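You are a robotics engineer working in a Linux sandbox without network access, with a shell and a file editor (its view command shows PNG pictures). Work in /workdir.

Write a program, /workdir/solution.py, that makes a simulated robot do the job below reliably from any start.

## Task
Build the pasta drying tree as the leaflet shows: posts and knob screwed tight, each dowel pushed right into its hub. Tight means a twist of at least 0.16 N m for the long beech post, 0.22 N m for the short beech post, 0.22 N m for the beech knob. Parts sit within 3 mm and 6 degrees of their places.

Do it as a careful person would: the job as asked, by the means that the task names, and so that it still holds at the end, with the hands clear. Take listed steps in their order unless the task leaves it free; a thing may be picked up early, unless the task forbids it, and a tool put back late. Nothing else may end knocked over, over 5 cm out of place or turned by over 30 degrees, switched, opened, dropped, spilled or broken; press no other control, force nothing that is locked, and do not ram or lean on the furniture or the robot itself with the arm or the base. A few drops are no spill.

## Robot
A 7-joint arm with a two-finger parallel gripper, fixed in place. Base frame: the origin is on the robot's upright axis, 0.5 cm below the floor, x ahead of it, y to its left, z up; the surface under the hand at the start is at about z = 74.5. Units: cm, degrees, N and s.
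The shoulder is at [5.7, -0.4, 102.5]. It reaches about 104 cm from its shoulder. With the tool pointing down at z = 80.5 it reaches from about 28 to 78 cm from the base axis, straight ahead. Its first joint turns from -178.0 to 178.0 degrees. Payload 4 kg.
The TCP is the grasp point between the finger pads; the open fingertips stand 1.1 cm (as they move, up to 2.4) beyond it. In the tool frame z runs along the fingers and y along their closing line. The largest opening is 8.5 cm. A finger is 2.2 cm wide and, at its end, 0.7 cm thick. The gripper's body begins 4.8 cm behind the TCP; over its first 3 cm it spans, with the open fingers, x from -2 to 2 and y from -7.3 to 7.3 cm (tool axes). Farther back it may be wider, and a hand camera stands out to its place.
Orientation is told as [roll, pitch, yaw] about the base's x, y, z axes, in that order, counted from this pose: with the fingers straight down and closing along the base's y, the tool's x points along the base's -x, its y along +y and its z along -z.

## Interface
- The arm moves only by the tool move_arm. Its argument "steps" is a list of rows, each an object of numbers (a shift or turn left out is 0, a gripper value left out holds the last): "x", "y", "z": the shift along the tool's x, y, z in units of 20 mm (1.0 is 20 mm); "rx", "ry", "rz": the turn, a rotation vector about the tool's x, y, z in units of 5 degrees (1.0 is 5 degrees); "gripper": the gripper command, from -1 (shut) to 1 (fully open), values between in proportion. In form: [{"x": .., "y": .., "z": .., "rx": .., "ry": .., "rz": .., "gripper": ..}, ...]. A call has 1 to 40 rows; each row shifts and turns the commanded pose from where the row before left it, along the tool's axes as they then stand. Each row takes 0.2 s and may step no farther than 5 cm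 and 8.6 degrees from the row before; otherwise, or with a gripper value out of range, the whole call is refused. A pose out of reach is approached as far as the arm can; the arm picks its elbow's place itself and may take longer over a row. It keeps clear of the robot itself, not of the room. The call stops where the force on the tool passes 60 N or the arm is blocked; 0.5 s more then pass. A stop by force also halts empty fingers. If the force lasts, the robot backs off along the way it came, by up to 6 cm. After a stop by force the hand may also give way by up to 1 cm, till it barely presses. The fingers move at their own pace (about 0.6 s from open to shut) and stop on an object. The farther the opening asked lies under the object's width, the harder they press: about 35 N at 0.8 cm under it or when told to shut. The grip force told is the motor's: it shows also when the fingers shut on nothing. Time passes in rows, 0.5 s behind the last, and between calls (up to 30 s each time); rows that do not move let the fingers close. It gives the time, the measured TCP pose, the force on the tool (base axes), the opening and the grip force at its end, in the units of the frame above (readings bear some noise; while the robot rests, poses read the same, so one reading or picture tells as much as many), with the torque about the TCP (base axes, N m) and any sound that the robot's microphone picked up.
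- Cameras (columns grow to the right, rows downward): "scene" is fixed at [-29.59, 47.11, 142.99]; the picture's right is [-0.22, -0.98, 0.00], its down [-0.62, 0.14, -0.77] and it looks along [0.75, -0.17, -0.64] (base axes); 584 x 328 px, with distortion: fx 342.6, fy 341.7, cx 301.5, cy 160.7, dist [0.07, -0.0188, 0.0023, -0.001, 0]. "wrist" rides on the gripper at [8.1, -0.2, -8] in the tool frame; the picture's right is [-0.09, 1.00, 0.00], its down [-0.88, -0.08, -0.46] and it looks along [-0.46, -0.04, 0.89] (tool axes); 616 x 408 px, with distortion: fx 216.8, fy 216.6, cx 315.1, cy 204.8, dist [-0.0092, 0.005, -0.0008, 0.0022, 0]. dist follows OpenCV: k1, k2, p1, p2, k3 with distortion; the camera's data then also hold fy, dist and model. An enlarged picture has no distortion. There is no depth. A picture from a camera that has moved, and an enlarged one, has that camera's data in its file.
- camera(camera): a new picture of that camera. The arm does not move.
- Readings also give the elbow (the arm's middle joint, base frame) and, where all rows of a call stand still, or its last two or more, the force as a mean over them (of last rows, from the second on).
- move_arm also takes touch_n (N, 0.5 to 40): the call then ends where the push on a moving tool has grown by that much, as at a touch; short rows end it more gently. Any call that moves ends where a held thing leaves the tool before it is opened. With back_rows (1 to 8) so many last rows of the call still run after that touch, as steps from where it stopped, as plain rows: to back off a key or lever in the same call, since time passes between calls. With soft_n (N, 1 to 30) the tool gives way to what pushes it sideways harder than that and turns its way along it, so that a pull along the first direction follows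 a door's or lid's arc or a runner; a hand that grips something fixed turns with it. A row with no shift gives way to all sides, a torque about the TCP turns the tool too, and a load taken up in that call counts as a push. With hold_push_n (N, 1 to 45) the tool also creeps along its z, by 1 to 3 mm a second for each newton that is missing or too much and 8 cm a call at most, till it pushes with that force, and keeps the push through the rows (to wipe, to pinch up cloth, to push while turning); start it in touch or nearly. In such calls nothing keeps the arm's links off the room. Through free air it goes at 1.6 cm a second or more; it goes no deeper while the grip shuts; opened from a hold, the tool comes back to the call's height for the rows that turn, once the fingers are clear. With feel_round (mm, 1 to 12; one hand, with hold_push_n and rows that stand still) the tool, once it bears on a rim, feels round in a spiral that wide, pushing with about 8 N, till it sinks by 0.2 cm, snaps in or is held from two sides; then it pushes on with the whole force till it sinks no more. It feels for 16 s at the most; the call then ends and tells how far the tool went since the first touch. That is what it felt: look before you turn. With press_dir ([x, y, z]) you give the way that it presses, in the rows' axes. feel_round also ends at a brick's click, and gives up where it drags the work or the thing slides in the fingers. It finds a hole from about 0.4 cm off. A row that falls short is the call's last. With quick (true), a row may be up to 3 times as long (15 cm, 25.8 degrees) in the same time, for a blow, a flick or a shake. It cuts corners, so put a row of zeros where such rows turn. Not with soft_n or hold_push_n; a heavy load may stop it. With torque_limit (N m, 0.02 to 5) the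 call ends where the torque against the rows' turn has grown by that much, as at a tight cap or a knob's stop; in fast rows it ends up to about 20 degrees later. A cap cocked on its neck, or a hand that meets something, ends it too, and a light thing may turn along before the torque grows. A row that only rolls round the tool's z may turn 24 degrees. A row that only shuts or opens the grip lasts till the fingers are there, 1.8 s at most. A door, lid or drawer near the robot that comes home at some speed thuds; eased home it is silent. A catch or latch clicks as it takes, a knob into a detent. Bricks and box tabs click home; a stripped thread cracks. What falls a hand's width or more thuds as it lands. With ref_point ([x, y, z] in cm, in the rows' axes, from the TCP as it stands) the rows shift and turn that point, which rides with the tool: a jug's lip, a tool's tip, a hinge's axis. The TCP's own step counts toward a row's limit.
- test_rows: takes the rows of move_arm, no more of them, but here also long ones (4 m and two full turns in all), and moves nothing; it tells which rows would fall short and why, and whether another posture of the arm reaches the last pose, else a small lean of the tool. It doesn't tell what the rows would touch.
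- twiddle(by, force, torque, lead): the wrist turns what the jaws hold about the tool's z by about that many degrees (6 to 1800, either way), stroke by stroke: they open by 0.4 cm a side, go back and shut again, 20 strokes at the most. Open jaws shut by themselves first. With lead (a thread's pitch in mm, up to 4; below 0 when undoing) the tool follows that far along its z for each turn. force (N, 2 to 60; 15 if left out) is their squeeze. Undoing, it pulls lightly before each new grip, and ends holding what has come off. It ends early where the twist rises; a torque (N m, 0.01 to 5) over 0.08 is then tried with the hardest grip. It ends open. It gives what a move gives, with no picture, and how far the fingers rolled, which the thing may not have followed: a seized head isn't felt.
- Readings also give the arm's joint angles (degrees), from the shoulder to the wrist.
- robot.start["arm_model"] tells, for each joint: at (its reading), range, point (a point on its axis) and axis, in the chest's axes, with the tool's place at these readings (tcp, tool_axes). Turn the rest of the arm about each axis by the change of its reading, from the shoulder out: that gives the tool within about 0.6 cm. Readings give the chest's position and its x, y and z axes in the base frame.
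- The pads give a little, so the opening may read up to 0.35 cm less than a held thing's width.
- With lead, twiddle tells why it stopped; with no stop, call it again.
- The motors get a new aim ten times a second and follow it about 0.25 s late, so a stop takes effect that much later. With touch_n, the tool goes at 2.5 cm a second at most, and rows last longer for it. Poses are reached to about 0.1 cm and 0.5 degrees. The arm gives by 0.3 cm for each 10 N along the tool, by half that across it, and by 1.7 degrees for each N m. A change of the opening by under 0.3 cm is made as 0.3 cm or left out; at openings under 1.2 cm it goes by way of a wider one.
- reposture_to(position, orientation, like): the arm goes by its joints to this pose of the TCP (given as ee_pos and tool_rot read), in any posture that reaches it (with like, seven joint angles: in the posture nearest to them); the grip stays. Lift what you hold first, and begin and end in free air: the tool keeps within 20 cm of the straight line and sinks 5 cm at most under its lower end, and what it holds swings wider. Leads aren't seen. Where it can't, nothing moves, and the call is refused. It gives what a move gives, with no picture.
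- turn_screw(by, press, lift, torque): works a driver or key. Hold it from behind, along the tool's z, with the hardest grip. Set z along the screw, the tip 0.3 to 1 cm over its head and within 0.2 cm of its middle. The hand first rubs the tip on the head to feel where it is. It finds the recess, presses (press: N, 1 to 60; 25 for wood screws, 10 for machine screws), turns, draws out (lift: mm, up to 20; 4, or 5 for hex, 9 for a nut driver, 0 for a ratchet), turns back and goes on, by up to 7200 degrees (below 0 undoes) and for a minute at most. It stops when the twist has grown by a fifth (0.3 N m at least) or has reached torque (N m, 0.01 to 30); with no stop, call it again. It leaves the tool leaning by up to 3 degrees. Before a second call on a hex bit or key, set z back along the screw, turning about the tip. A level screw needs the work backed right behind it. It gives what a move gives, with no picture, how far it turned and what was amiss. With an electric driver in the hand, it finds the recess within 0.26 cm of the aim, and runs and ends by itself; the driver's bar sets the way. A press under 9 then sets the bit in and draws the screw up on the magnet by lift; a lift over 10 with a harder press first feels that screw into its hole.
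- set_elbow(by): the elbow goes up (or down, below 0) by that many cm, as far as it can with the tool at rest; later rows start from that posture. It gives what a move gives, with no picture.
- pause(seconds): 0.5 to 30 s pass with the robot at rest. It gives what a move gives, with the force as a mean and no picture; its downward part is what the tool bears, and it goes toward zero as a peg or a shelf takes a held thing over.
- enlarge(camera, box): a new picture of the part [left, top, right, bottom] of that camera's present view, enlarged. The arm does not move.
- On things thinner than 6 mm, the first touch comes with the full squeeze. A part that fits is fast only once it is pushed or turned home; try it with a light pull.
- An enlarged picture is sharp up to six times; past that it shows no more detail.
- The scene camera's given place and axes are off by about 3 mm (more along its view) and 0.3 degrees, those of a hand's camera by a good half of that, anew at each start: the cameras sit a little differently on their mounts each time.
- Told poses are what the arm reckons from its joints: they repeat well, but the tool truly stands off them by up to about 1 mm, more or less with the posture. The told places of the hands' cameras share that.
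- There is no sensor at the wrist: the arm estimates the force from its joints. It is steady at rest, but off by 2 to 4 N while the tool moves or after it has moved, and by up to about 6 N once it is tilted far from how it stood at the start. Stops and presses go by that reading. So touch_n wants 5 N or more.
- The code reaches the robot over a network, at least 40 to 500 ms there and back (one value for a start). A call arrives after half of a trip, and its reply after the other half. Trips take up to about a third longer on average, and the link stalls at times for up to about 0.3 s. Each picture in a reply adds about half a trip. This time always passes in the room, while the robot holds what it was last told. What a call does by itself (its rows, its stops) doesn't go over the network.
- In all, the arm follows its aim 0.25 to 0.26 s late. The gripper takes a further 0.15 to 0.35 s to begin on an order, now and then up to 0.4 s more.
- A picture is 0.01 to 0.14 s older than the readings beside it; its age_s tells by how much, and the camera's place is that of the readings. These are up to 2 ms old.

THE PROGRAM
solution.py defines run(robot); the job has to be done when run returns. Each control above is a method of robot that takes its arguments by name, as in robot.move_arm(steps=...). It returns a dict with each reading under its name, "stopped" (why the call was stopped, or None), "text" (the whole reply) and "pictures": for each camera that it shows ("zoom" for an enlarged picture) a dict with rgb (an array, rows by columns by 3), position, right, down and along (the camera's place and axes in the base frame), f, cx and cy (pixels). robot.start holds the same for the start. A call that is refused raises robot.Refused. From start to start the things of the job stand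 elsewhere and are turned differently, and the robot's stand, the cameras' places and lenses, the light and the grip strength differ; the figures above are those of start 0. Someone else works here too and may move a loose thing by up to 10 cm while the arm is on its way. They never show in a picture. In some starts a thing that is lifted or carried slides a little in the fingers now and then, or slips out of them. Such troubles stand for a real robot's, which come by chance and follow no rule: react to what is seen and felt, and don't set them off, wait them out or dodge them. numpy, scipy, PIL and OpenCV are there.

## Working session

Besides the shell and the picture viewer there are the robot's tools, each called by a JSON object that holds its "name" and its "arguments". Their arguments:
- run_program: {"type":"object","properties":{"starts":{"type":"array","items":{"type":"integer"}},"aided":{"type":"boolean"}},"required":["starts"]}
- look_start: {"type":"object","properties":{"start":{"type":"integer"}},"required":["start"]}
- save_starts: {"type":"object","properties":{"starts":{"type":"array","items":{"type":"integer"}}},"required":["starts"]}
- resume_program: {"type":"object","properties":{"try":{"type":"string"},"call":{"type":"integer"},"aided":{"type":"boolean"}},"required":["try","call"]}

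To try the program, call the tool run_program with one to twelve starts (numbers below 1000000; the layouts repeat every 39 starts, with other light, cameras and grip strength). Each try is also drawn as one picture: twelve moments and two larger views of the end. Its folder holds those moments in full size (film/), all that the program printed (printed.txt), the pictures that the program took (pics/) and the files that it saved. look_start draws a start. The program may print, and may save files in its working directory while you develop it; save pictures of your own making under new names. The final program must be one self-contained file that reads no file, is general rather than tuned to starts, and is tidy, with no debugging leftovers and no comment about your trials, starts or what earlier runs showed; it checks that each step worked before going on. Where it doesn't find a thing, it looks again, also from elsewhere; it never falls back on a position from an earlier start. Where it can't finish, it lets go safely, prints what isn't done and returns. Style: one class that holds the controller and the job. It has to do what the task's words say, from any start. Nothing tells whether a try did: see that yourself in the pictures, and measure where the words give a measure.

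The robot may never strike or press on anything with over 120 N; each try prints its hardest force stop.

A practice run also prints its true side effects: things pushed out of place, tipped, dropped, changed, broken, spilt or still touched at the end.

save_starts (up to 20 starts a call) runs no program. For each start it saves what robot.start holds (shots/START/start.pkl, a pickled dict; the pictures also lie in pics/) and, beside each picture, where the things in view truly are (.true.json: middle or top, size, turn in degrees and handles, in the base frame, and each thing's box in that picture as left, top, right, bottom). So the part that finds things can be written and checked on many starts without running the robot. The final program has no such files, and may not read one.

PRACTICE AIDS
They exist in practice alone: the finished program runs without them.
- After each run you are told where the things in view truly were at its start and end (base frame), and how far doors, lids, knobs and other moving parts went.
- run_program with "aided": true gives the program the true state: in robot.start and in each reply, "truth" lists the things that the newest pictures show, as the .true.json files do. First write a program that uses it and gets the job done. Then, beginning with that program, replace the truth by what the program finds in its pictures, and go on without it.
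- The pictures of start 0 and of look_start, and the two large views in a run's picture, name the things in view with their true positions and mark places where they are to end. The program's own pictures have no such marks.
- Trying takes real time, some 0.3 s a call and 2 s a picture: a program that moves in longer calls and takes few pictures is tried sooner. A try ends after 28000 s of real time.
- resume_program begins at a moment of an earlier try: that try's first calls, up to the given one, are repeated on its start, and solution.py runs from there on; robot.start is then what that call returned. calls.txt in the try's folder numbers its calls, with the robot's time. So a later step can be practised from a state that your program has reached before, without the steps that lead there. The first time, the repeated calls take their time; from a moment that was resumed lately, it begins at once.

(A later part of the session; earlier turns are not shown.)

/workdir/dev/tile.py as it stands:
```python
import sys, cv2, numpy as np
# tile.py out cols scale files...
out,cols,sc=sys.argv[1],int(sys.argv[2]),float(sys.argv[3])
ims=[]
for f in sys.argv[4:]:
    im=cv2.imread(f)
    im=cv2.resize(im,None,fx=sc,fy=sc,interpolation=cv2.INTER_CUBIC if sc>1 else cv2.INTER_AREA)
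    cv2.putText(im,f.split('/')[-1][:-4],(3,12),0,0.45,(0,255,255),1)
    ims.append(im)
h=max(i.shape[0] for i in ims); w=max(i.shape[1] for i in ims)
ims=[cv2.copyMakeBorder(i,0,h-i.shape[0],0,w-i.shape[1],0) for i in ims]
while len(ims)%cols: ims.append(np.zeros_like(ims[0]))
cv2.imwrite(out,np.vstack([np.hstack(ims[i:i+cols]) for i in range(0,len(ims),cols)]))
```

{"name": "run_program", "arguments": {"starts": [1,2,3,4,7,12,14,18,24,30,33,47], "aided": true}}

```text
start 1: the program ran to its end; ended at 37 s after 16 calls; force stops 0; side effects: none; picture: runs/019_start1/film.png
truly, at the start (base frame, cm): marble base middle [36.4, 47.6, 76.7], turned 155.0 degrees; green hub middle [16.5, 51.2, 76.4], turned -58.0 degrees; short dowel middle [1.5, 73.3, 77.0], turned -3.0 degrees; short dowel middle [4.8, 73.1, 77.0], turned -3.0 degrees; short dowel middle [8.1, 72.9, 77.0], turned -3.0 degrees; short dowel middle [11.4, 72.7, 77.0], turned -3.0 degrees; short dowel middle [14.7, 72.5, 77.0], turned -3.0 degrees; red hub middle [40.3, 29.8, 76.4], turned -15.0 degrees; long dowel middle [59.3, 35.8, 77.0], turned -38.0 degrees; long dowel middle [61.8, 33.8, 77.0], turned -38.0 degrees; long dowel middle [64.6, 31.7, 77.0], turned -38.0 degrees; long dowel middle [67.2, 29.6, 77.0], turned -38.0 degrees; long dowel middle [69.8, 27.6, 77.0], turned -38.0 degrees; long dowel middle [72.4, 25.5, 77.0], turned -38.0 degrees; long beech post middle [49.3, 60.9, 76.8], turned -156.0 degrees; short beech post middle [26.0, 63.3, 76.8], turned -134.0 degrees
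truly, at the end (base frame, cm): marble base middle [36.4, 47.6, 76.7], turned 155.0 degrees; green hub middle [16.5, 51.2, 76.4], turned -58.0 degrees; short dowel middle [1.5, 73.3, 77.0], turned -3.0 degrees; short dowel middle [4.8, 73.1, 77.0], turned -3.0 degrees; short dowel middle [8.1, 72.9, 77.0], turned -3.0 degrees; short dowel middle [11.4, 72.7, 77.0], turned -3.0 degrees; short dowel middle [14.7, 72.5, 77.0], turned -3.0 degrees; red hub middle [40.3, 29.8, 76.4], turned -15.0 degrees; long dowel middle [59.3, 35.8, 77.0], turned -38.0 degrees; long dowel middle [61.8, 33.8, 77.0], turned -38.0 degrees; long dowel middle [64.6, 31.7, 77.0], turned -38.0 degrees; long dowel middle [67.2, 29.6, 77.0], turned -38.0 degrees; long dowel middle [69.8, 27.6, 77.0], turned -38.0 degrees; long dowel middle [72.4, 25.5, 77.0], turned -38.0 degrees; long beech post middle [49.3, 60.9, 76.8], turned -156.0 degrees; short beech post middle [26.0, 63.3, 76.8], turned -134.0 degrees

start 2: the program ran to its end; ended at 42 s after 16 calls; force stops 0; side effects: none; picture: runs/019_start2/film.png
truly, at the start (base frame, cm): marble base middle [52.2, 33.9, 76.5], turned -65.0 degrees; green hub middle [61.2, 23.7, 76.2], turned -149.0 degrees; short dowel middle [23.6, 60.3, 76.8], turned -76.0 degrees; short dowel middle [24.3, 57.5, 76.8], turned -76.0 degrees; short dowel middle [25.0, 54.8, 76.8], turned -76.0 degrees; short dowel middle [25.7, 51.7, 76.8], turned -76.0 degrees; short dowel middle [26.4, 49.0, 76.8], turned -76.0 degrees; red hub middle [55.4, 14.6, 76.2], turned -87.0 degrees; long dowel middle [75.9, 15.7, 76.8], turned -71.0 degrees; long dowel middle [76.8, 12.9, 76.8], turned -71.0 degrees; long dowel middle [77.8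, 10.1, 76.8], turned -71.0 degrees; long dowel middle [78.8, 7.3, 76.8], turned -71.0 degrees; long dowel middle [79.8, 4.5, 76.8], turned -71.0 degrees; long dowel middle [80.8, 1.7, 76.8], turned -71.0 degrees; long beech post middle [65.5, 42.9, 76.6], turned -46.0 degrees; short beech post middle [46.7, 57.6, 76.6], turned 172.0 degrees
truly, at the end (base frame, cm): marble base middle [52.2, 33.9, 76.5], turned -65.0 degrees; green hub middle [61.2, 23.7, 76.2], turned -149.0 degrees; short dowel middle [23.6, 60.3, 76.8], turned -76.0 degrees; short dowel middle [24.3, 57.5, 76.8], turned -76.0 degrees; short dowel middle [25.0, 54.8, 76.8], turned -76.0 degrees; short dowel middle [25.7, 51.7, 76.8], turned -76.0 degrees; short dowel middle [26.4, 49.0, 76.8], turned -76.0 degrees; red hub middle [55.4, 14.6, 76.2], turned -87.0 degrees; long dowel middle [75.9, 15.7, 76.8], turned -71.0 degrees; long dowel middle [76.8, 12.9, 76.8], turned -71.0 degrees; long dowel middle [77.8, 10.1, 76.8], turned -71.0 degrees; long dowel middle [78.8, 7.3, 76.8], turned -71.0 degrees; long dowel middle [79.8, 4.5, 76.8], turned -71.0 degrees; long dowel middle [80.8, 1.7, 76.8], turned -71.0 degrees; long beech post middle [65.5, 42.9, 76.6], turned -46.0 degrees; short beech post middle [46.7, 57.6, 76.6], turned 172.0 degrees

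start 3: the program ran to its end; ended at 39 s after 16 calls; force stops 0; side effects: none; picture: runs/019_start3/film.png
truly, at the start (base frame, cm): marble base middle [42.5, 5.3, 75.8], turned 177.0 degrees; green hub middle [41.6, -15.7, 75.4], turned -101.0 degrees; short dowel middle [51.2, 44.9, 76.1], turned -88.0 degrees; short dowel middle [51.3, 41.6, 76.1], turned -88.0 degrees; short dowel middle [51.5, 38.3, 76.1], turned -88.0 degrees; short dowel middle [51.6, 35.0, 76.1], turned -88.0 degrees; short dowel middle [51.7, 31.6, 76.1], turned -88.0 degrees; red hub middle [44.9, 18.7, 75.4], turned -86.0 degrees; long dowel middle [55.6, -25.9, 76.1], turned -112.0 degrees; long dowel middle [54.4, -28.9, 76.1], turned -112.0 degrees; long dowel middle [53.1, -32.0, 76.1], turned -112.0 degrees; long dowel middle [51.9, -35.1, 76.1], turned -112.0 degrees; long dowel middle [50.6, -38.1, 76.1], turned -112.0 degrees; long dowel middle [49.4, -41.2, 76.1], turned -112.0 degrees; long beech post middle [54.4, 18.7, 75.8], turned -81.0 degrees; short beech post middle [53.8, -10.1, 75.8], turned 26.0 degrees
truly, at the end (base frame, cm): marble base middle [42.5, 5.3, 75.8], turned 177.0 degrees; green hub middle [41.6, -15.7, 75.4], turned -101.0 degrees; short dowel middle [51.2, 44.9, 76.1], turned -88.0 degrees; short dowel middle [51.3, 41.6, 76.1], turned -88.0 degrees; short dowel middle [51.5, 38.3, 76.1], turned -88.0 degrees; short dowel middle [51.6, 35.0, 76.1], turned -88.0 degrees; short dowel middle [51.7, 31.6, 76.1], turned -88.0 degrees; red hub middle [44.9, 18.7, 75.4], turned -86.0 degrees; long dowel middle [55.6, -25.9, 76.1], turned -112.0 degrees; long dowel middle [54.4, -28.9, 76.1], turned -112.0 degrees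; long dowel middle [53.1, -32.0, 76.1], turned -112.0 degrees; long dowel middle [51.9, -35.1, 76.1], turned -112.0 degrees; long dowel middle [50.6, -38.1, 76.1], turned -112.0 degrees; long dowel middle [49.4, -41.2, 76.1], turned -112.0 degrees; long beech post middle [54.4, 18.7, 75.8], turned -81.0 degrees; short beech post middle [53.8, -10.1, 75.8], turned 26.0 degrees

start 4: the program ran to its end; ended at 39 s after 16 calls; force stops 0; side effects: none; picture: runs/019_start4/film.png
truly, at the start (base frame, cm): marble base middle [51.9, 53.5, 75.7], turned -175.0 degrees; green hub middle [43.1, 26.5, 75.4], turned -40.0 degrees; short dowel middle [13.9, 57.0, 76.0], turned -8.0 degrees; short dowel middle [16.9, 56.6, 76.0], turned -8.0 degrees; short dowel middle [19.9, 56.1, 76.0], turned -8.0 degrees; short dowel middle [22.9, 55.7, 76.0], turned -8.0 degrees; short dowel middle [25.9, 55.3, 76.0], turned -8.0 degrees; red hub middle [30.2, 36.5, 75.4], turned 135.0 degrees; long dowel middle [67.7, 27.2, 76.0], turned -63.0 degrees; long dowel middle [69.1, 24.5, 76.0], turned -63.0 degrees; long dowel middle [70.5, 21.8, 76.0], turned -63.0 degrees; long dowel middle [71.9, 19.1, 76.0], turned -63.0 degrees; long dowel middle [73.3, 16.4, 76.0], turned -63.0 degrees; long dowel middle [74.6, 13.9, 76.0], turned -63.0 degrees; long beech post middle [37.3, 73.3, 75.8], turned 98.0 degrees; short beech post middle [65.0, 45.2, 75.7], turned 78.0 degrees
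truly, at the end (base frame, cm): marble base middle [51.9, 53.5, 75.7], turned -175.0 degrees; green hub middle [43.1, 26.5, 75.4], turned -40.0 degrees; short dowel middle [13.9, 57.0, 76.0], turned -8.0 degrees; short dowel middle [16.9, 56.6, 76.0], turned -8.0 degrees; short dowel middle [19.9, 56.1, 76.0], turned -8.0 degrees; short dowel middle [22.9, 55.7, 76.0], turned -8.0 degrees; short dowel middle [25.9, 55.3, 76.0], turned -8.0 degrees; red hub middle [30.2, 36.5, 75.4], turned 135.0 degrees; long dowel middle [67.7, 27.2, 76.0], turned -63.0 degrees; long dowel middle [69.1, 24.5, 76.0], turned -63.0 degrees; long dowel middle [70.5, 21.8, 76.0], turned -63.0 degrees; long dowel middle [71.9, 19.1, 76.0], turned -63.0 degrees; long dowel middle [73.3, 16.4, 76.0], turned -63.0 degrees; long dowel middle [74.6, 13.9, 76.0], turned -63.0 degrees; long beech post middle [37.3, 73.3, 75.8], turned 98.0 degrees; short beech post middle [65.0, 45.2, 75.7], turned 78.0 degrees

start 7: the program ran to its end; ended at 41 s after 16 calls; force stops 0; side effects: none; picture: runs/019_start7/film.png
truly, at the start (base frame, cm): marble base middle [47.6, 1.3, 74.9], turned -100.0 degrees; green hub middle [41.3, -16.7, 74.6], turned 63.0 degrees; short dowel middle [46.5, 33.9, 75.2], turned -66.0 degrees; short dowel middle [47.7, 31.1, 75.2], turned -66.0 degrees; short dowel middle [49.0, 28.2, 75.2], turned -66.0 degrees; short dowel middle [50.3, 25.4, 75.2], turned -66.0 degrees; short dowel middle [51.6, 22.5, 75.2], turned -66.0 degrees; red hub middle [44.4, 13.9, 74.6], turned 110.0 degrees; long dowel middle [61.7, -29.4, 75.2], turned -60.0 degrees; long dowel middle [63.2, -32.1, 75.2], turned -60.0 degrees; long dowel middle [64.8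, -34.8, 75.2], turned -60.0 degrees; long dowel middle [66.3, -37.5, 75.2], turned -60.0 degrees; long dowel middle [67.9, -40.2, 75.2], turned -60.0 degrees; long dowel middle [69.4, -42.9, 75.2], turned -60.0 degrees; long beech post middle [50.1, -16.9, 75.0], turned -132.0 degrees; short beech post middle [66.2, -2.9, 74.9], turned -52.0 degrees
truly, at the end (base frame, cm): marble base middle [47.6, 1.3, 74.9], turned -100.0 degrees; green hub middle [41.3, -16.7, 74.6], turned 63.0 degrees; short dowel middle [46.5, 33.9, 75.2], turned -66.0 degrees; short dowel middle [47.7, 31.1, 75.2], turned -66.0 degrees; short dowel middle [49.0, 28.2, 75.2], turned -66.0 degrees; short dowel middle [51.6, 22.5, 75.2], turned -66.0 degrees; red hub middle [44.4, 13.9, 74.6], turned 110.0 degrees; long dowel middle [61.7, -29.4, 75.2], turned -60.0 degrees; long dowel middle [63.2, -32.1, 75.2], turned -60.0 degrees; long dowel middle [64.8, -34.8, 75.2], turned -60.0 degrees; long dowel middle [66.3, -37.5, 75.2], turned -60.0 degrees; long dowel middle [67.9, -40.2, 75.2], turned -60.0 degrees; long dowel middle [69.4, -42.9, 75.2], turned -60.0 degrees; long beech post middle [50.1, -16.9, 75.0], turned -132.0 degrees; short beech post middle [66.2, -2.9, 74.9], turned -52.0 degrees; beech knob middle [32.3, -7.1, 75.4], turned 159.0 degrees

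start 12: the program ran to its end; ended at 39 s after 16 calls; force stops 0; side effects: none; picture: runs/019_start12/film.png
truly, at the start (base frame, cm): marble base middle [51.5, 36.5, 75.0], turned -44.0 degrees; green hub middle [54.6, 9.8, 74.7], turned 8.0 degrees; short dowel middle [24.9, 55.4, 75.3], turned -64.0 degrees; short dowel middle [26.3, 52.5, 75.3], turned -64.0 degrees; short dowel middle [27.7, 49.6, 75.3], turned -64.0 degrees; short dowel middle [29.1, 46.7, 75.3], turned -64.0 degrees; short dowel middle [30.5, 43.8, 75.3], turned -64.0 degrees; red hub middle [40.6, 13.3, 74.7], turned 140.0 degrees; long dowel middle [75.0, 17.3, 75.3], turned -78.0 degrees; long dowel middle [75.7, 13.9, 75.3], turned -78.0 degrees; long dowel middle [76.3, 10.9, 75.3], turned -78.0 degrees; long dowel middle [77.0, 7.6, 75.3], turned -78.0 degrees; long dowel middle [77.7, 4.4, 75.3], turned -78.0 degrees; long dowel middle [78.4, 1.2, 75.3], turned -78.0 degrees; long beech post middle [41.6, 54.1, 75.1], turned 158.0 degrees; short beech post middle [48.4, 19.6, 75.0], turned 164.0 degrees
truly, at the end (base frame, cm): marble base middle [51.5, 36.5, 75.0], turned -44.0 degrees; green hub middle [54.6, 9.8, 74.7], turned 8.0 degrees; short dowel middle [24.9, 55.4, 75.3], turned -64.0 degrees; short dowel middle [26.3, 52.5, 75.3], turned -64.0 degrees; short dowel middle [27.7, 49.6, 75.3], turned -64.0 degrees; short dowel middle [29.1, 46.7, 75.3], turned -64.0 degrees; short dowel middle [30.5, 43.8, 75.3], turned -64.0 degrees; red hub middle [40.6, 13.3, 74.7], turned 140.0 degrees; long dowel middle [75.0, 17.3, 75.3], turned -78.0 degrees; long dowel middle [75.7, 13.9, 75.3], turned -78.0 degrees; long dowel middle [76.3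, 10.9, 75.3], turned -78.0 degrees; long dowel middle [77.0, 7.6, 75.3], turned -78.0 degrees; long dowel middle [77.7, 4.4, 75.3], turned -78.0 degrees; long dowel middle [78.4, 1.2, 75.3], turned -78.0 degrees; long beech post middle [41.6, 54.1, 75.1], turned 158.0 degrees; short beech post middle [48.4, 19.6, 75.0], turned 164.0 degrees

start 14: the program crashed; ended at 0 s after 1 calls; force stops 0; side effects: none; picture: runs/019_start14/film.png
truly, at the start (base frame, cm): marble base middle [43.0, 50.4, 75.7], turned 137.0 degrees; green hub middle [23.4, 47.4, 75.4], turned -24.0 degrees; short dowel middle [4.7, 68.5, 76.0], turned -17.0 degrees; short dowel middle [7.9, 67.5, 76.0], turned -17.0 degrees; short dowel middle [11.1, 66.5, 76.0], turned -17.0 degrees; short dowel middle [14.3, 65.5, 76.0], turned -17.0 degrees; short dowel middle [17.5, 64.5, 76.0], turned -17.0 degrees; red hub middle [31.0, 39.2, 75.4], turned -15.0 degrees; long dowel middle [67.1, 29.6, 76.0], turned -31.0 degrees; long dowel middle [70.0, 27.9, 76.0], turned -31.0 degrees; long dowel middle [72.9, 26.2, 76.0], turned -31.0 degrees; long dowel middle [75.8, 24.4, 76.0], turned -31.0 degrees; long dowel middle [78.7, 22.7, 76.0], turned -31.0 degrees; long dowel middle [81.6, 21.0, 76.0], turned -31.0 degrees; long beech post middle [31.9, 66.1, 75.8], turned -129.0 degrees; short beech post middle [55.5, 33.3, 75.7], turned 68.0 degrees
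truly, at the end (base frame, cm): marble base middle [43.0, 50.4, 75.7], turned 137.0 degrees; green hub middle [23.4, 47.4, 75.4], turned -24.0 degrees; short dowel middle [4.7, 68.5, 76.0], turned -17.0 degrees; short dowel middle [7.9, 67.5, 76.0], turned -17.0 degrees; short dowel middle [11.1, 66.5, 76.0], turned -17.0 degrees; short dowel middle [14.3, 65.5, 76.0], turned -17.0 degrees; short dowel middle [17.5, 64.5, 76.0], turned -17.0 degrees; red hub middle [31.0, 39.2, 75.4], turned -15.0 degrees; long dowel middle [67.1, 29.6, 76.0], turned -31.0 degrees; long dowel middle [70.0, 27.9, 76.0], turned -31.0 degrees; long dowel middle [72.9, 26.2, 76.0], turned -31.0 degrees; long dowel middle [75.8, 24.4, 76.0], turned -31.0 degrees; long dowel middle [78.7, 22.7, 76.0], turned -31.0 degrees; long dowel middle [81.6, 21.0, 76.0], turned -31.0 degrees; long beech post middle [31.9, 66.1, 75.8], turned -129.0 degrees; short beech post middle [55.5, 33.3, 75.7], turned 68.0 degrees
Traceback (most recent call last):
  File "solution.py", line 49, in run
    b.note(robot.reposture_to(position=G[:3,3].tolist(),orientation=Rotation.from_matrix((G@turn(Y,180))[:3,:3]).as_euler('xyz',degrees=True).tolist(),like=b.joints(G).tolist())); b.show(G)
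           ~~~~~~~~~~~~~~~~~~^^^^^^^^^^^^^^^^^^^^^^^^^^^^^^^^^^^^^^^^^^^^^^^^^^^^^^^^^^^^^^^^^^^^^^^^^^^^^^^^^^^^^^^^^^^^^^^^^^^^^^^^^^^^^^^^^^^^^^^^^^^^^^^^^^^^^^^^^^^^^^^^^^^^
Refused: it found no way there; nothing moved

start 18: the program ran to its end; ended at 38 s after 16 calls; force stops 0; side effects: none; picture: runs/019_start18/film.png
truly, at the start (base frame, cm): marble base middle [38.9, 43.7, 76.7], turned -28.0 degrees; green hub middle [55.0, 33.1, 76.3], turned -36.0 degrees; short dowel middle [0.0, 62.4, 77.0], turned -22.0 degrees; short dowel middle [3.4, 61.0, 77.0], turned -22.0 degrees; short dowel middle [6.5, 59.7, 77.0], turned -22.0 degrees; short dowel middle [9.5, 58.5, 77.0], turned -22.0 degrees; short dowel middle [12.9, 57.1, 77.0], turned -22.0 degrees; red hub middle [21.0, 41.9, 76.3], turned -56.0 degrees; long dowel middle [64.0, 24.6, 77.0], turned -12.0 degrees; long dowel middle [67.4, 23.9, 77.0], turned -12.0 degrees; long dowel middle [70.7, 23.2, 77.0], turned -12.0 degrees; long dowel middle [74.1, 22.6, 77.0], turned -12.0 degrees; long dowel middle [77.4, 21.9, 77.0], turned -12.0 degrees; long dowel middle [80.8, 21.2, 77.0], turned -12.0 degrees; long beech post middle [32.1, 56.5, 76.7], turned -158.0 degrees; short beech post middle [56.0, 46.4, 76.7], turned 121.0 degrees
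truly, at the end (base frame, cm): marble base middle [38.9, 43.7, 76.7], turned -28.0 degrees; green hub middle [55.0, 33.1, 76.3], turned -36.0 degrees; short dowel middle [0.0, 62.4, 77.0], turned -22.0 degrees; short dowel middle [3.4, 61.0, 77.0], turned -22.0 degrees; short dowel middle [6.5, 59.7, 77.0], turned -22.0 degrees; short dowel middle [9.5, 58.5, 77.0], turned -22.0 degrees; short dowel middle [12.9, 57.1, 77.0], turned -22.0 degrees; red hub middle [21.0, 41.9, 76.3], turned -56.0 degrees; long dowel middle [64.0, 24.6, 77.0], turned -12.0 degrees; long dowel middle [67.4, 23.9, 77.0], turned -12.0 degrees; long dowel middle [70.7, 23.2, 77.0], turned -12.0 degrees; long dowel middle [74.1, 22.6, 77.0], turned -12.0 degrees; long dowel middle [77.4, 21.9, 77.0], turned -12.0 degrees; long dowel middle [80.8, 21.2, 77.0], turned -12.0 degrees; long beech post middle [32.1, 56.5, 76.7], turned -158.0 degrees; short beech post middle [56.0, 46.4, 76.7], turned 121.0 degrees

start 24: the program ran to its end; ended at 45 s after 16 calls; force stops 0; side effects: none; picture: runs/019_start24/film.png
truly, at the start (base frame, cm): marble base middle [53.1, 39.6, 76.4], turned -67.0 degrees; green hub middle [30.0, 26.7, 76.1], turned -44.0 degrees; short dowel middle [14.2, 60.5, 76.7], turned -57.0 degrees; short dowel middle [16.0, 57.8, 76.7], turned -57.0 degrees; short dowel middle [17.7, 55.1, 76.7], turned -57.0 degrees; short dowel middle [19.5, 52.4, 76.7], turned -57.0 degrees; short dowel middle [21.2, 49.7, 76.7], turned -57.0 degrees; red hub middle [55.3, 20.1, 76.1], turned -24.0 degrees; long dowel middle [58.5, 10.3, 76.7], turned -37.0 degrees; long dowel middle [61.2, 8.2, 76.7], turned -37.0 degrees; long dowel middle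 [63.7, 6.4, 76.7], turned -37.0 degrees; long dowel middle [66.4, 4.3, 76.7], turned -37.0 degrees; long dowel middle [68.8, 2.5, 76.7], turned -37.0 degrees; long dowel middle [71.4, 0.6, 76.7], turned -37.0 degrees; long beech post middle [38.9, 50.4, 76.5], turned -114.0 degrees; short beech post middle [64.6, 24.3, 76.4], turned -45.0 degrees
truly, at the end (base frame, cm): marble base middle [53.1, 39.6, 76.4], turned -67.0 degrees; green hub middle [30.0, 26.7, 76.1], turned -44.0 degrees; short dowel middle [14.2, 60.5, 76.7], turned -57.0 degrees; short dowel middle [16.0, 57.8, 76.7], turned -57.0 degrees; short dowel middle [17.7, 55.1, 76.7], turned -57.0 degrees; short dowel middle [19.5, 52.4, 76.7], turned -57.0 degrees; short dowel middle [21.2, 49.7, 76.7], turned -57.0 degrees; red hub middle [55.3, 20.1, 76.1], turned -24.0 degrees; long dowel middle [58.5, 10.3, 76.7], turned -37.0 degrees; long dowel middle [61.2, 8.2, 76.7], turned -37.0 degrees; long dowel middle [63.7, 6.4, 76.7], turned -37.0 degrees; long dowel middle [66.4, 4.3, 76.7], turned -37.0 degrees; long dowel middle [68.8, 2.5, 76.7], turned -37.0 degrees; long dowel middle [71.4, 0.6, 76.7], turned -37.0 degrees; long beech post middle [38.9, 50.4, 76.5], turned -114.0 degrees; short beech post middle [64.6, 24.3, 76.4], turned -45.0 degrees

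start 30: the program ran to its end; ended at 39 s after 16 calls; force stops 0; side effects: none; picture: runs/019_start30/film.png
truly, at the start (base frame, cm): marble base middle [49.1, 55.1, 74.7], turned 62.0 degrees; green hub middle [46.9, 28.0, 74.4], turned -69.0 degrees; short dowel middle [25.1, 74.8, 74.9], turned -65.0 degrees; short dowel middle [26.4, 72.1, 74.9], turned -65.0 degrees; short dowel middle [27.7, 69.4, 74.9], turned -65.0 degrees; short dowel middle [29.0, 66.7, 74.9], turned -65.0 degrees; short dowel middle [30.2, 64.0, 74.9], turned -65.0 degrees; red hub middle [24.8, 45.7, 74.4], turned -139.0 degrees; long dowel middle [58.1, 19.5, 74.9], turned -25.0 degrees; long dowel middle [60.8, 18.3, 74.9], turned -25.0 degrees; long dowel middle [63.3, 17.1, 74.9], turned -25.0 degrees; long dowel middle [66.2, 15.8, 74.9], turned -25.0 degrees; long dowel middle [68.9, 14.5, 74.9], turned -25.0 degrees; long dowel middle [71.6, 13.3, 74.9], turned -25.0 degrees; long beech post middle [34.4, 41.5, 80.7], turned -49.0 degrees; short beech post middle [60.2, 38.9, 74.7], turned -84.0 degrees
truly, at the end (base frame, cm): marble base middle [49.1, 55.1, 74.7], turned 62.0 degrees; green hub middle [46.9, 28.0, 74.4], turned -69.0 degrees; short dowel middle [25.1, 74.8, 74.9], turned -65.0 degrees; short dowel middle [26.4, 72.1, 74.9], turned -65.0 degrees; short dowel middle [27.7, 69.4, 74.9], turned -65.0 degrees; short dowel middle [29.0, 66.7, 74.9], turned -65.0 degrees; short dowel middle [30.2, 64.0, 74.9], turned -65.0 degrees; red hub middle [24.8, 45.7, 74.4], turned -139.0 degrees; long dowel middle [58.1, 19.5, 74.9], turned -25.0 degrees; long dowel middle [60.8, 18.3, 74.9], turned -25.0 degrees; long dowel middle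 [63.3, 17.1, 74.9], turned -25.0 degrees; long dowel middle [66.2, 15.8, 74.9], turned -25.0 degrees; long dowel middle [68.9, 14.5, 74.9], turned -25.0 degrees; long dowel middle [71.6, 13.3, 74.9], turned -25.0 degrees; long beech post middle [34.4, 41.5, 80.7], turned -49.0 degrees; short beech post middle [60.2, 38.9, 74.7], turned -84.0 degrees

start 33: the program ran to its end; ended at 42 s after 16 calls; force stops 0; side effects: none; picture: runs/019_start33/film.png
truly, at the start (base frame, cm): marble base middle [43.0, -8.7, 74.7], turned 91.0 degrees; green hub middle [51.5, -19.7, 74.4], turned 64.0 degrees; short dowel middle [40.6, 38.2, 75.0], turned -59.0 degrees; short dowel middle [42.2, 35.5, 75.0], turned -59.0 degrees; short dowel middle [43.9, 32.9, 75.0], turned -59.0 degrees; short dowel middle [45.5, 30.2, 75.0], turned -59.0 degrees; short dowel middle [47.1, 27.5, 75.0], turned -59.0 degrees; red hub middle [33.0, -24.2, 74.4], turned 84.0 degrees; long dowel middle [50.0, -34.4, 75.0], turned -56.0 degrees; long dowel middle [51.7, -37.0, 75.0], turned -56.0 degrees; long dowel middle [53.4, -39.6, 75.0], turned -56.0 degrees; long dowel middle [55.2, -42.2, 75.0], turned -56.0 degrees; long dowel middle [56.9, -44.8, 75.0], turned -56.0 degrees; long dowel middle [58.6, -47.4, 75.0], turned -56.0 degrees; long beech post middle [61.1, 18.2, 74.8], turned -119.0 degrees; short beech post middle [60.3, -4.3, 74.7], turned -102.0 degrees
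truly, at the end (base frame, cm): marble base middle [43.0, -8.7, 74.7], turned 91.0 degrees; green hub middle [51.5, -19.7, 74.4], turned 64.0 degrees; short dowel middle [40.6, 38.2, 75.0], turned -59.0 degrees; short dowel middle [42.2, 35.5, 75.0], turned -59.0 degrees; short dowel middle [43.9, 32.9, 75.0], turned -59.0 degrees; short dowel middle [45.5, 30.2, 75.0], turned -59.0 degrees; short dowel middle [47.1, 27.5, 75.0], turned -59.0 degrees; red hub middle [33.0, -24.2, 74.4], turned 84.0 degrees; long dowel middle [50.0, -34.4, 75.0], turned -56.0 degrees; long dowel middle [51.7, -37.0, 75.0], turned -56.0 degrees; long dowel middle [53.4, -39.6, 75.0], turned -56.0 degrees; long dowel middle [55.2, -42.2, 75.0], turned -56.0 degrees; long dowel middle [56.9, -44.8, 75.0], turned -56.0 degrees; long dowel middle [58.6, -47.4, 75.0], turned -56.0 degrees; long beech post middle [61.1, 18.2, 74.8], turned -119.0 degrees; short beech post middle [60.3, -4.3, 74.7], turned -102.0 degrees

start 47: the program ran to its end; ended at 40 s after 16 calls; force stops 0; side effects: none; picture: runs/019_start47/film.png
truly, at the start (base frame, cm): marble base middle [40.1, 34.6, 75.1], turned 41.0 degrees; green hub middle [52.2, 24.5, 74.8], turned 20.0 degrees; short dowel middle [10.9, 58.4, 75.4], turned -13.0 degrees; short dowel middle [14.3, 57.6, 75.4], turned -13.0 degrees; short dowel middle [17.2, 56.9, 75.4], turned -13.0 degrees; short dowel middle [20.6, 56.1, 75.4], turned -13.0 degrees; short dowel middle [23.5, 55.4, 75.4], turned -13.0 degrees; red hub middle [30.3, 49.6, 74.8], turned 67.0 degrees; long dowel middle [70.9, 24.1, 75.4], turned -64.0 degrees; long dowel middle [72.3, 21.2, 75.4], turned -64.0 degrees; long dowel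 middle [73.7, 18.3, 75.4], turned -64.0 degrees; long dowel middle [75.1, 15.4, 75.4], turned -64.0 degrees; long dowel middle [76.5, 12.4, 75.4], turned -64.0 degrees; long dowel middle [77.9, 9.5, 75.4], turned -64.0 degrees; long beech post middle [51.3, 53.8, 75.2], turned -31.0 degrees; short beech post middle [61.1, 41.3, 75.2], turned -52.0 degrees
truly, at the end (base frame, cm): marble base middle [40.1, 34.6, 75.1], turned 41.0 degrees; green hub middle [52.2, 24.5, 74.8], turned 20.0 degrees; short dowel middle [10.9, 58.4, 75.4], turned -13.0 degrees; short dowel middle [14.3, 57.6, 75.4], turned -13.0 degrees; short dowel middle [17.2, 56.9, 75.4], turned -13.0 degrees; short dowel middle [20.6, 56.1, 75.4], turned -13.0 degrees; short dowel middle [23.5, 55.4, 75.4], turned -13.0 degrees; red hub middle [30.3, 49.6, 74.8], turned 67.0 degrees; long dowel middle [70.9, 24.1, 75.4], turned -64.0 degrees; long dowel middle [72.3, 21.2, 75.4], turned -64.0 degrees; long dowel middle [73.7, 18.3, 75.4], turned -64.0 degrees; long dowel middle [75.1, 15.4, 75.4], turned -64.0 degrees; long dowel middle [76.5, 12.4, 75.4], turned -64.0 degrees; long dowel middle [77.9, 9.5, 75.4], turned -64.0 degrees; long beech post middle [51.3, 53.8, 75.2], turned -31.0 degrees; short beech post middle [61.1, 41.3, 75.2], turned -52.0 degrees
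```

```bash
cd /workdir; grep -h real runs/0{19,2?,30}_*/printed.txt; for d in runs/0{19,2?,30}_*; do head -1 $d/printed.txt; done; ls runs/030*/pics | grep png
```

```text
real 21.940467834472656
real 22.640483379364014
real 23.644553661346436
real 24.605957746505737
real 25.68707776069641
real 23.015681982040405
real 24.075775384902954
real 25.469019651412964
real 24.12432074546814
real 24.020923614501953
real 23.84579372406006
6.1 err [0.   0.03 0.03] [ 0.09 -0.1   0.04] q [74. 20.  2. 64. -1. 81.  1.] [73. 20.  0. 64.  0. 80. -0.] None
8.3 err [-0.01  0.04  0.05] [-0.2   0.1   0.01] q [ 5. 20. -2. 64.  1. 80. -1.] [ 6. 20.  0. 64.  0. 80.  0.] None
Traceback (most recent call last):
7.8 err [0.01 0.02 0.03] [-0.   -0.1   0.01] q [32. 20.  2. 64. -1. 81.  1.] [31. 20.  0. 64.  0. 80. -0.] None
7.9 err [-0.01  0.03 -0.03] [-0.07 -0.2  -0.1 ] q [22. 21. -2. 64.  1. 81. -0.] [23. 20.  0. 64.  0. 80.  0.] None
7.9 err [-0.01 -0.01 -0.02] [-0.03 -0.1   0.11] q [-3. 20.  2. 64. -1. 80.  0.] [-4. 20.  0. 64.  0. 80.  0.] None
7.7 err [-0.01 -0.04  0.04] [ 0.01 -0.   -0.05] q [-38.  21.  -2.  64.   1.  81.  -0.] [-37.  20.   0.  64.   0.  80.   0.] None
7.0 err [-0.02 -0.02 -0.02] [ 0.05  0.2  -0.18] q [54. 20. -1. 64.  0. 80.  0.] [55. 20.  0. 64.  0. 80.  0.] None
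8.0 err [-0.04 -0.02 -0.01] [ 0.11 -0.   -0.02] q [-8. 20.  1. 64. -1. 80.  1.] [-8. 20.  0. 64.  0. 80.  0.] None
7.5 err [-0.02 -0.03  0.  ] [ 0.03  0.2  -0.12] q [40. 20. -1. 64.  0. 80.  0.] [41. 20.  0. 64.  0. 80.  0.] None
8.3 err [-0.01 -0.02  0.06] [ 0.02 -0.2  -0.08] q [ 3. 21. -2. 64.  1. 81. -0.] [ 5. 20.  0. 64.  0. 80.  0.] None
7.7 err [ 0.01  0.02 -0.04] [-0.19  0.1  -0.03] q [43. 20.  0. 64.  0. 80.  0.] [43. 20.  0. 64.  0. 80.  0.] Nonegrep: runs/02?_*/printed.txt: No such file or directory
grep: runs/030_*/printed.txt: No such file or directory
head: cannot open 'runs/02?_*/printed.txt' for reading: No such file or directory
head: cannot open 'runs/030_*/printed.txt' for reading: No such file or directory
ls: cannot access 'runs/030*/pics': No such file or directory
```

```bash
cd /workdir; python -c "
import pickle,glob,numpy as np
for k in list(range(58))+[69]:
    s=pickle.load(open(f'shots/{k}/start.pkl','rb'));q=np.array(s['joint angles'])
    if q[1]<10 or abs(q[2])>75 or q[5]<20 or abs(q[4])>60: print(k,q.round(),np.round(s['ee_pos']),np.round(s['tool_rot']),np.round(s['elbow']))
"; ls runs/019_start30/pics | grep png | tr '\n' ' '; python dev/tile.py view/a.png 3 1 $(for s in 30 7 47; do ls runs/019_start$s/pics/*zoom.png | sed -n '2p;4p;5p'; done)
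```

```text
23 [121. -43.  78.  85.  43. 102. 144.] [ 46.  -5. 110.] [-0. -0.  0.] [ 21. -24. 134.]
24 [124. -43.  79.  88.  43.  99. 140.] [ 46.  -3. 108.] [ 0.  0. -0.] [ 23. -23. 134.]
33 [119. -45.  79.  91.  44.  97. 142.] [ 46.  -6. 106.] [ 0. -0.  0.] [ 21. -25. 133.]
37 [-42.  45. -81.  84.  44.  88. 143.] [ 52.  -1. 101.] [ 0.  0. -0.] [ 27. -20. 133.]
48 [86.  8. -0. 93.  0. 79. 93.] [  8.  37. 107.] [0. 0. 0.] [  7.   6. 144.]
000_scene.png 000_wrist.png 003_zoom.png 004_wrist.png 006_zoom.png 009_zoom.png 011_zoom.png 014_zoom.png 017_zoom.png 020_zoom.png 
```

View /workdir/view/a.png

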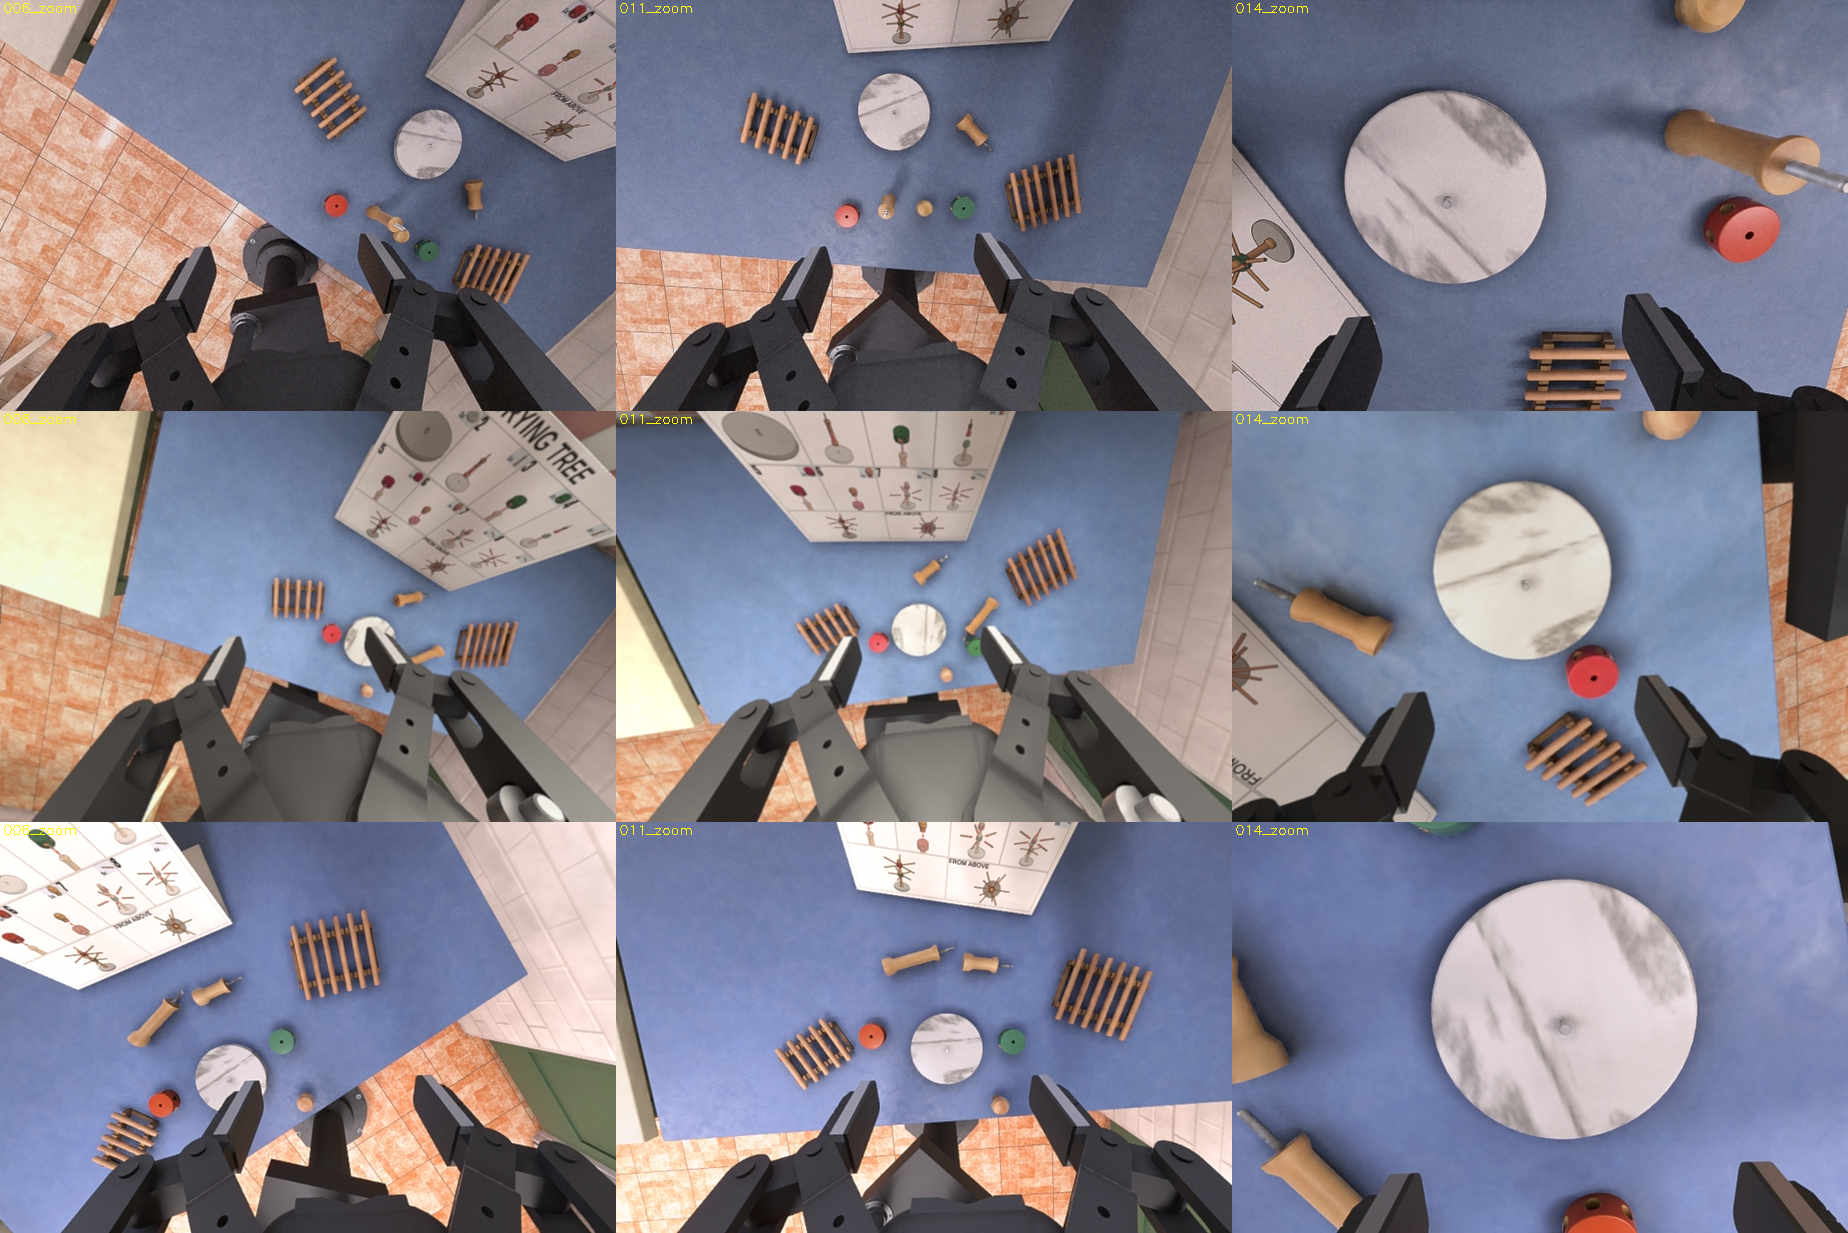

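```bash
cd /workdir && cat > dev/col.py <<'E'
import pickle,json,glob,numpy as np,cv2
data=[]
for f in sorted(glob.glob('shots/*/start.pkl')):
    s=pickle.load(open(f,'rb'));data.append((f,s['pictures']['wrist'],json.load(open(f.replace('start.pkl','pics/000_wrist.true.json')))['things']))
for f in sorted(glob.glob('runs/01[89]*/c1.pkl')):
    st,log=pickle.load(open(f,'rb'))
    for tag,r,_ in log:
        if tag!='cam': data.append((f,r['pictures']['zoom'],r['truth']))
im=np.full((700,1500,3),255,np.uint8)
cols={'red':(0,0,255),'green':(0,160,0),'marble':(120,120,120),'wood':(0,130,220),'table':(255,0,0)}
def dot(uv,c,o):
    cv2.circle(im,(int(o+300+uv[0]*200),int(250-uv[1]*300)),1,cols[c],-1)
T=[]
for f,p,tr in data:
    rgb=cv2.GaussianBlur(p['rgb'].astype(np.float32),(0,0),.8)+6
    uv=np.log(rgb[...,[0,2]]/rgb[...,[1]])
    m=(uv[...,1]-uv[...,0]>.25)&(uv[...,1]>0.08)
    if m.sum()<2000: continue
    t=np.median(uv[m],0);T.append([*t,np.median(rgb[m].mean(1))]);dot(t,'table',0)
    for x in uv[m][np.random.randint(0,m.sum(),30)]: dot(x-t+[-.22,.3],'table',750)
    for th in tr:
        n=th['name'].split()[0];c=np.array(th['centre']);pts=[c]
        if n in('red','green','marble'):
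            r=2 if n!='marble' else 5;pts=[c+[r*np.cos(a),r*np.sin(a),1.4 if n!='marble' else .5] for a in range(6)]
        else: n='wood'
        for P in pts:
            d=P-p['position'];z=d@p['along'];u=int(p['cx']+p['f']*d@p['right']/z);v=int(p['cy']+p['f']*d@p['down']/z)
            if 0<=u<616 and 0<=v<230: dot(uv[v,u],n,0);dot(uv[v,u]-t+[-.22,.3],n,750)
for o in(0,750):
    for k in np.arange(-1,1.6,.5): cv2.line(im,(int(o+300+k*200),0),(int(o+300+k*200),700),(200,200,200) if k else (0,0,0));cv2.line(im,(0,int(250-k*300)),(1500,int(250-k*300)),(200,200,200) if k else (0,0,0))
cv2.imwrite('view/a.png',im);T=np.array(T);print(T.min(0),T.mean(0),T.max(0))
s=pickle.load(open('shots/14/start.pkl','rb'));print(s['joint angles'],s['ee_pos'],s['pictures']['scene']['position'])
print([t for f,p,tr in data for t in tr if 'knob' in t['name']][:3])
E
python dev/col.py
```

```text
[-3.1610715e-01  8.2819745e-02  9.9927765e+01] [ -0.15724719   0.2036217  143.11546   ] [-6.3054591e-02  3.1579199e-01  2.0810431e+02]
[94.3, 20.4, -3.7, 87.0, 1.3, 72.7, 81.8] [0.49, 44.22, 101.64] [ 59.7  -50.83 179.33]
[]
```

View /workdir/view/a.png

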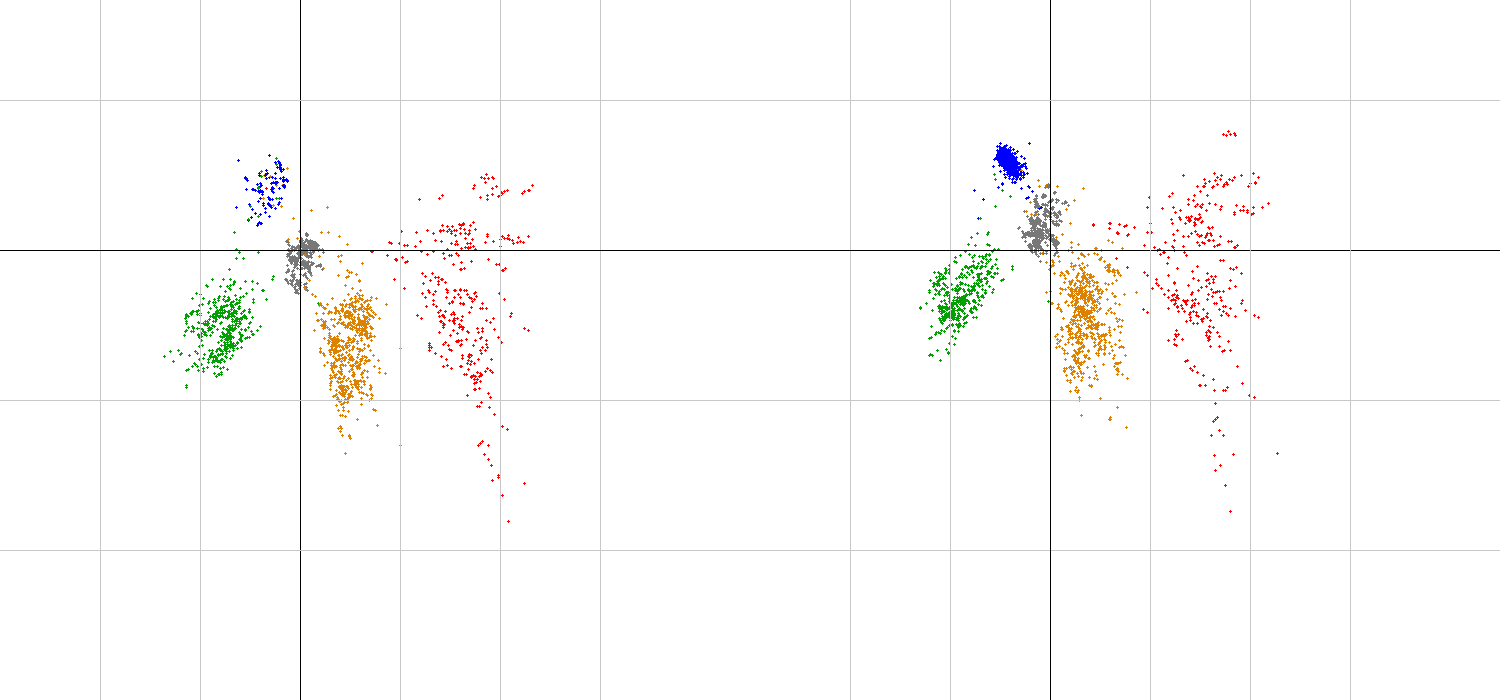

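```bash
cd /workdir && cat > dev/col2.py <<'E'
import pickle,json,glob,numpy as np,cv2
np.set_printoptions(precision=2,suppress=True,linewidth=200)
for f in sorted(glob.glob('runs/01[89]*/c1.pkl')):
    st,log=pickle.load(open(f,'rb'));o=[]
    c=np.array([t for t in st['truth'] if 'base' in t['name']][0]['centre'])
    for tag,r,_ in log:
        if tag in('first','cam'): continue
        p=r['pictures']['zoom'];rgb=cv2.GaussianBlur(p['rgb'].astype(np.float32),(0,0),1.5)+6
        P=c+np.array([[5*np.cos(a),5*np.sin(a),.5] for a in range(30)]);d=P-p['position'];z=d@p['along']
        u=(p['cx']+p['f']*(d@p['right'])/z).astype(int).clip(0,615);v=(p['cy']+p['f']*(d@p['down'])/z).astype(int).clip(0,407)
        w=np.median(rgb[v,u],0);m=rgb.mean((0,1));uv=np.log(rgb[...,[0,2]]/rgb[...,[1]]);t=np.median(uv[(uv[...,1]-uv[...,0]>.2)&(uv[...,1]>0.04)],0)
        o.append([*np.log(w[[0,2]]/w[1]),w[1],*np.log(m[[0,2]]/m[1]),*t])
    o=np.array(o);print(f.split('/')[1],' '.join(str(x) for x in o[[2,3,5]]))
E
python dev/col2.py
```

```text
018_start0 [ -0.03  -0.03 220.66  -0.08   0.05  -0.27   0.24] [ -0.03  -0.04 236.76  -0.12   0.08  -0.26   0.23] [ -0.02  -0.03 233.15  -0.14   0.12  -0.27   0.24]
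019_start1 [ -0.03  -0.06 245.45  -0.03   0.02  -0.2    0.2 ] [ -0.04  -0.08 254.83  -0.1    0.06  -0.19   0.18] [ -0.    -0.05 260.5   -0.05   0.05  -0.2    0.2 ]
019_start12 [ -0.01  -0.11 235.45  -0.03  -0.03  -0.16   0.17] [ -0.01  -0.11 217.18  -0.07   0.05  -0.15   0.17] [ -0.01  -0.11 224.85  -0.07   0.05  -0.15   0.17]
019_start18 [  0.    -0.01 259.91  -0.04   0.02  -0.16   0.15] [  0.    -0.04 259.77  -0.04   0.04  -0.14   0.14] [  0.    -0.   260.2   -0.06   0.06  -0.15   0.15]
019_start2 [  0.04  -0.06 213.36   0.01   0.07  -0.08   0.24] [  0.04  -0.05 220.75  -0.03   0.14  -0.07   0.22] [  0.04  -0.05 217.24  -0.03   0.13  -0.08   0.24]
019_start24 [  0.06   0.03 219.33   0.03   0.15  -0.1    0.28] [  0.05   0.03 228.78   0.01   0.14  -0.09   0.27] [  0.07   0.03 218.59   0.02   0.13  -0.1    0.27]
019_start3 [  0.01   0.01 242.86  -0.02   0.1   -0.12   0.22] [  0.01   0.03 216.25  -0.04   0.13  -0.12   0.22] [  0.01   0.04 220.03  -0.03   0.13  -0.12   0.24]
019_start30 [  0.08   0.01 198.45   0.04   0.09  -0.08   0.21] [  0.08   0.01 192.08   0.02   0.12  -0.07   0.2 ] [  0.08   0.01 196.43   0.01   0.11  -0.08   0.21]
019_start33 [  0.    -0.02 260.28  -0.01  -0.01  -0.2    0.09] [  0.08  -0.05 240.54  -0.07   0.02  -0.18   0.08] [  0.05  -0.05 247.35  -0.02   0.    -0.2    0.09]
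019_start4 [ -0.01   0.01 240.24  -0.07   0.09  -0.21   0.19] [  0.02   0.02 237.95  -0.1    0.12  -0.22   0.2 ] [  0.02   0.02 239.61  -0.14   0.13  -0.24   0.2 ]
019_start47 [  0.06   0.02 217.5    0.01   0.14  -0.1    0.28] [  0.06   0.01 214.05  -0.02   0.18  -0.1    0.28] [  0.06   0.01 211.69  -0.01   0.17  -0.11   0.3 ]
019_start7 [  0.03  -0.05 245.41   0.01   0.04  -0.14   0.21] [  0.03  -0.05 221.02  -0.02   0.09  -0.13   0.19] [  0.03  -0.05 230.35  -0.03   0.1   -0.14   0.2 ]
```

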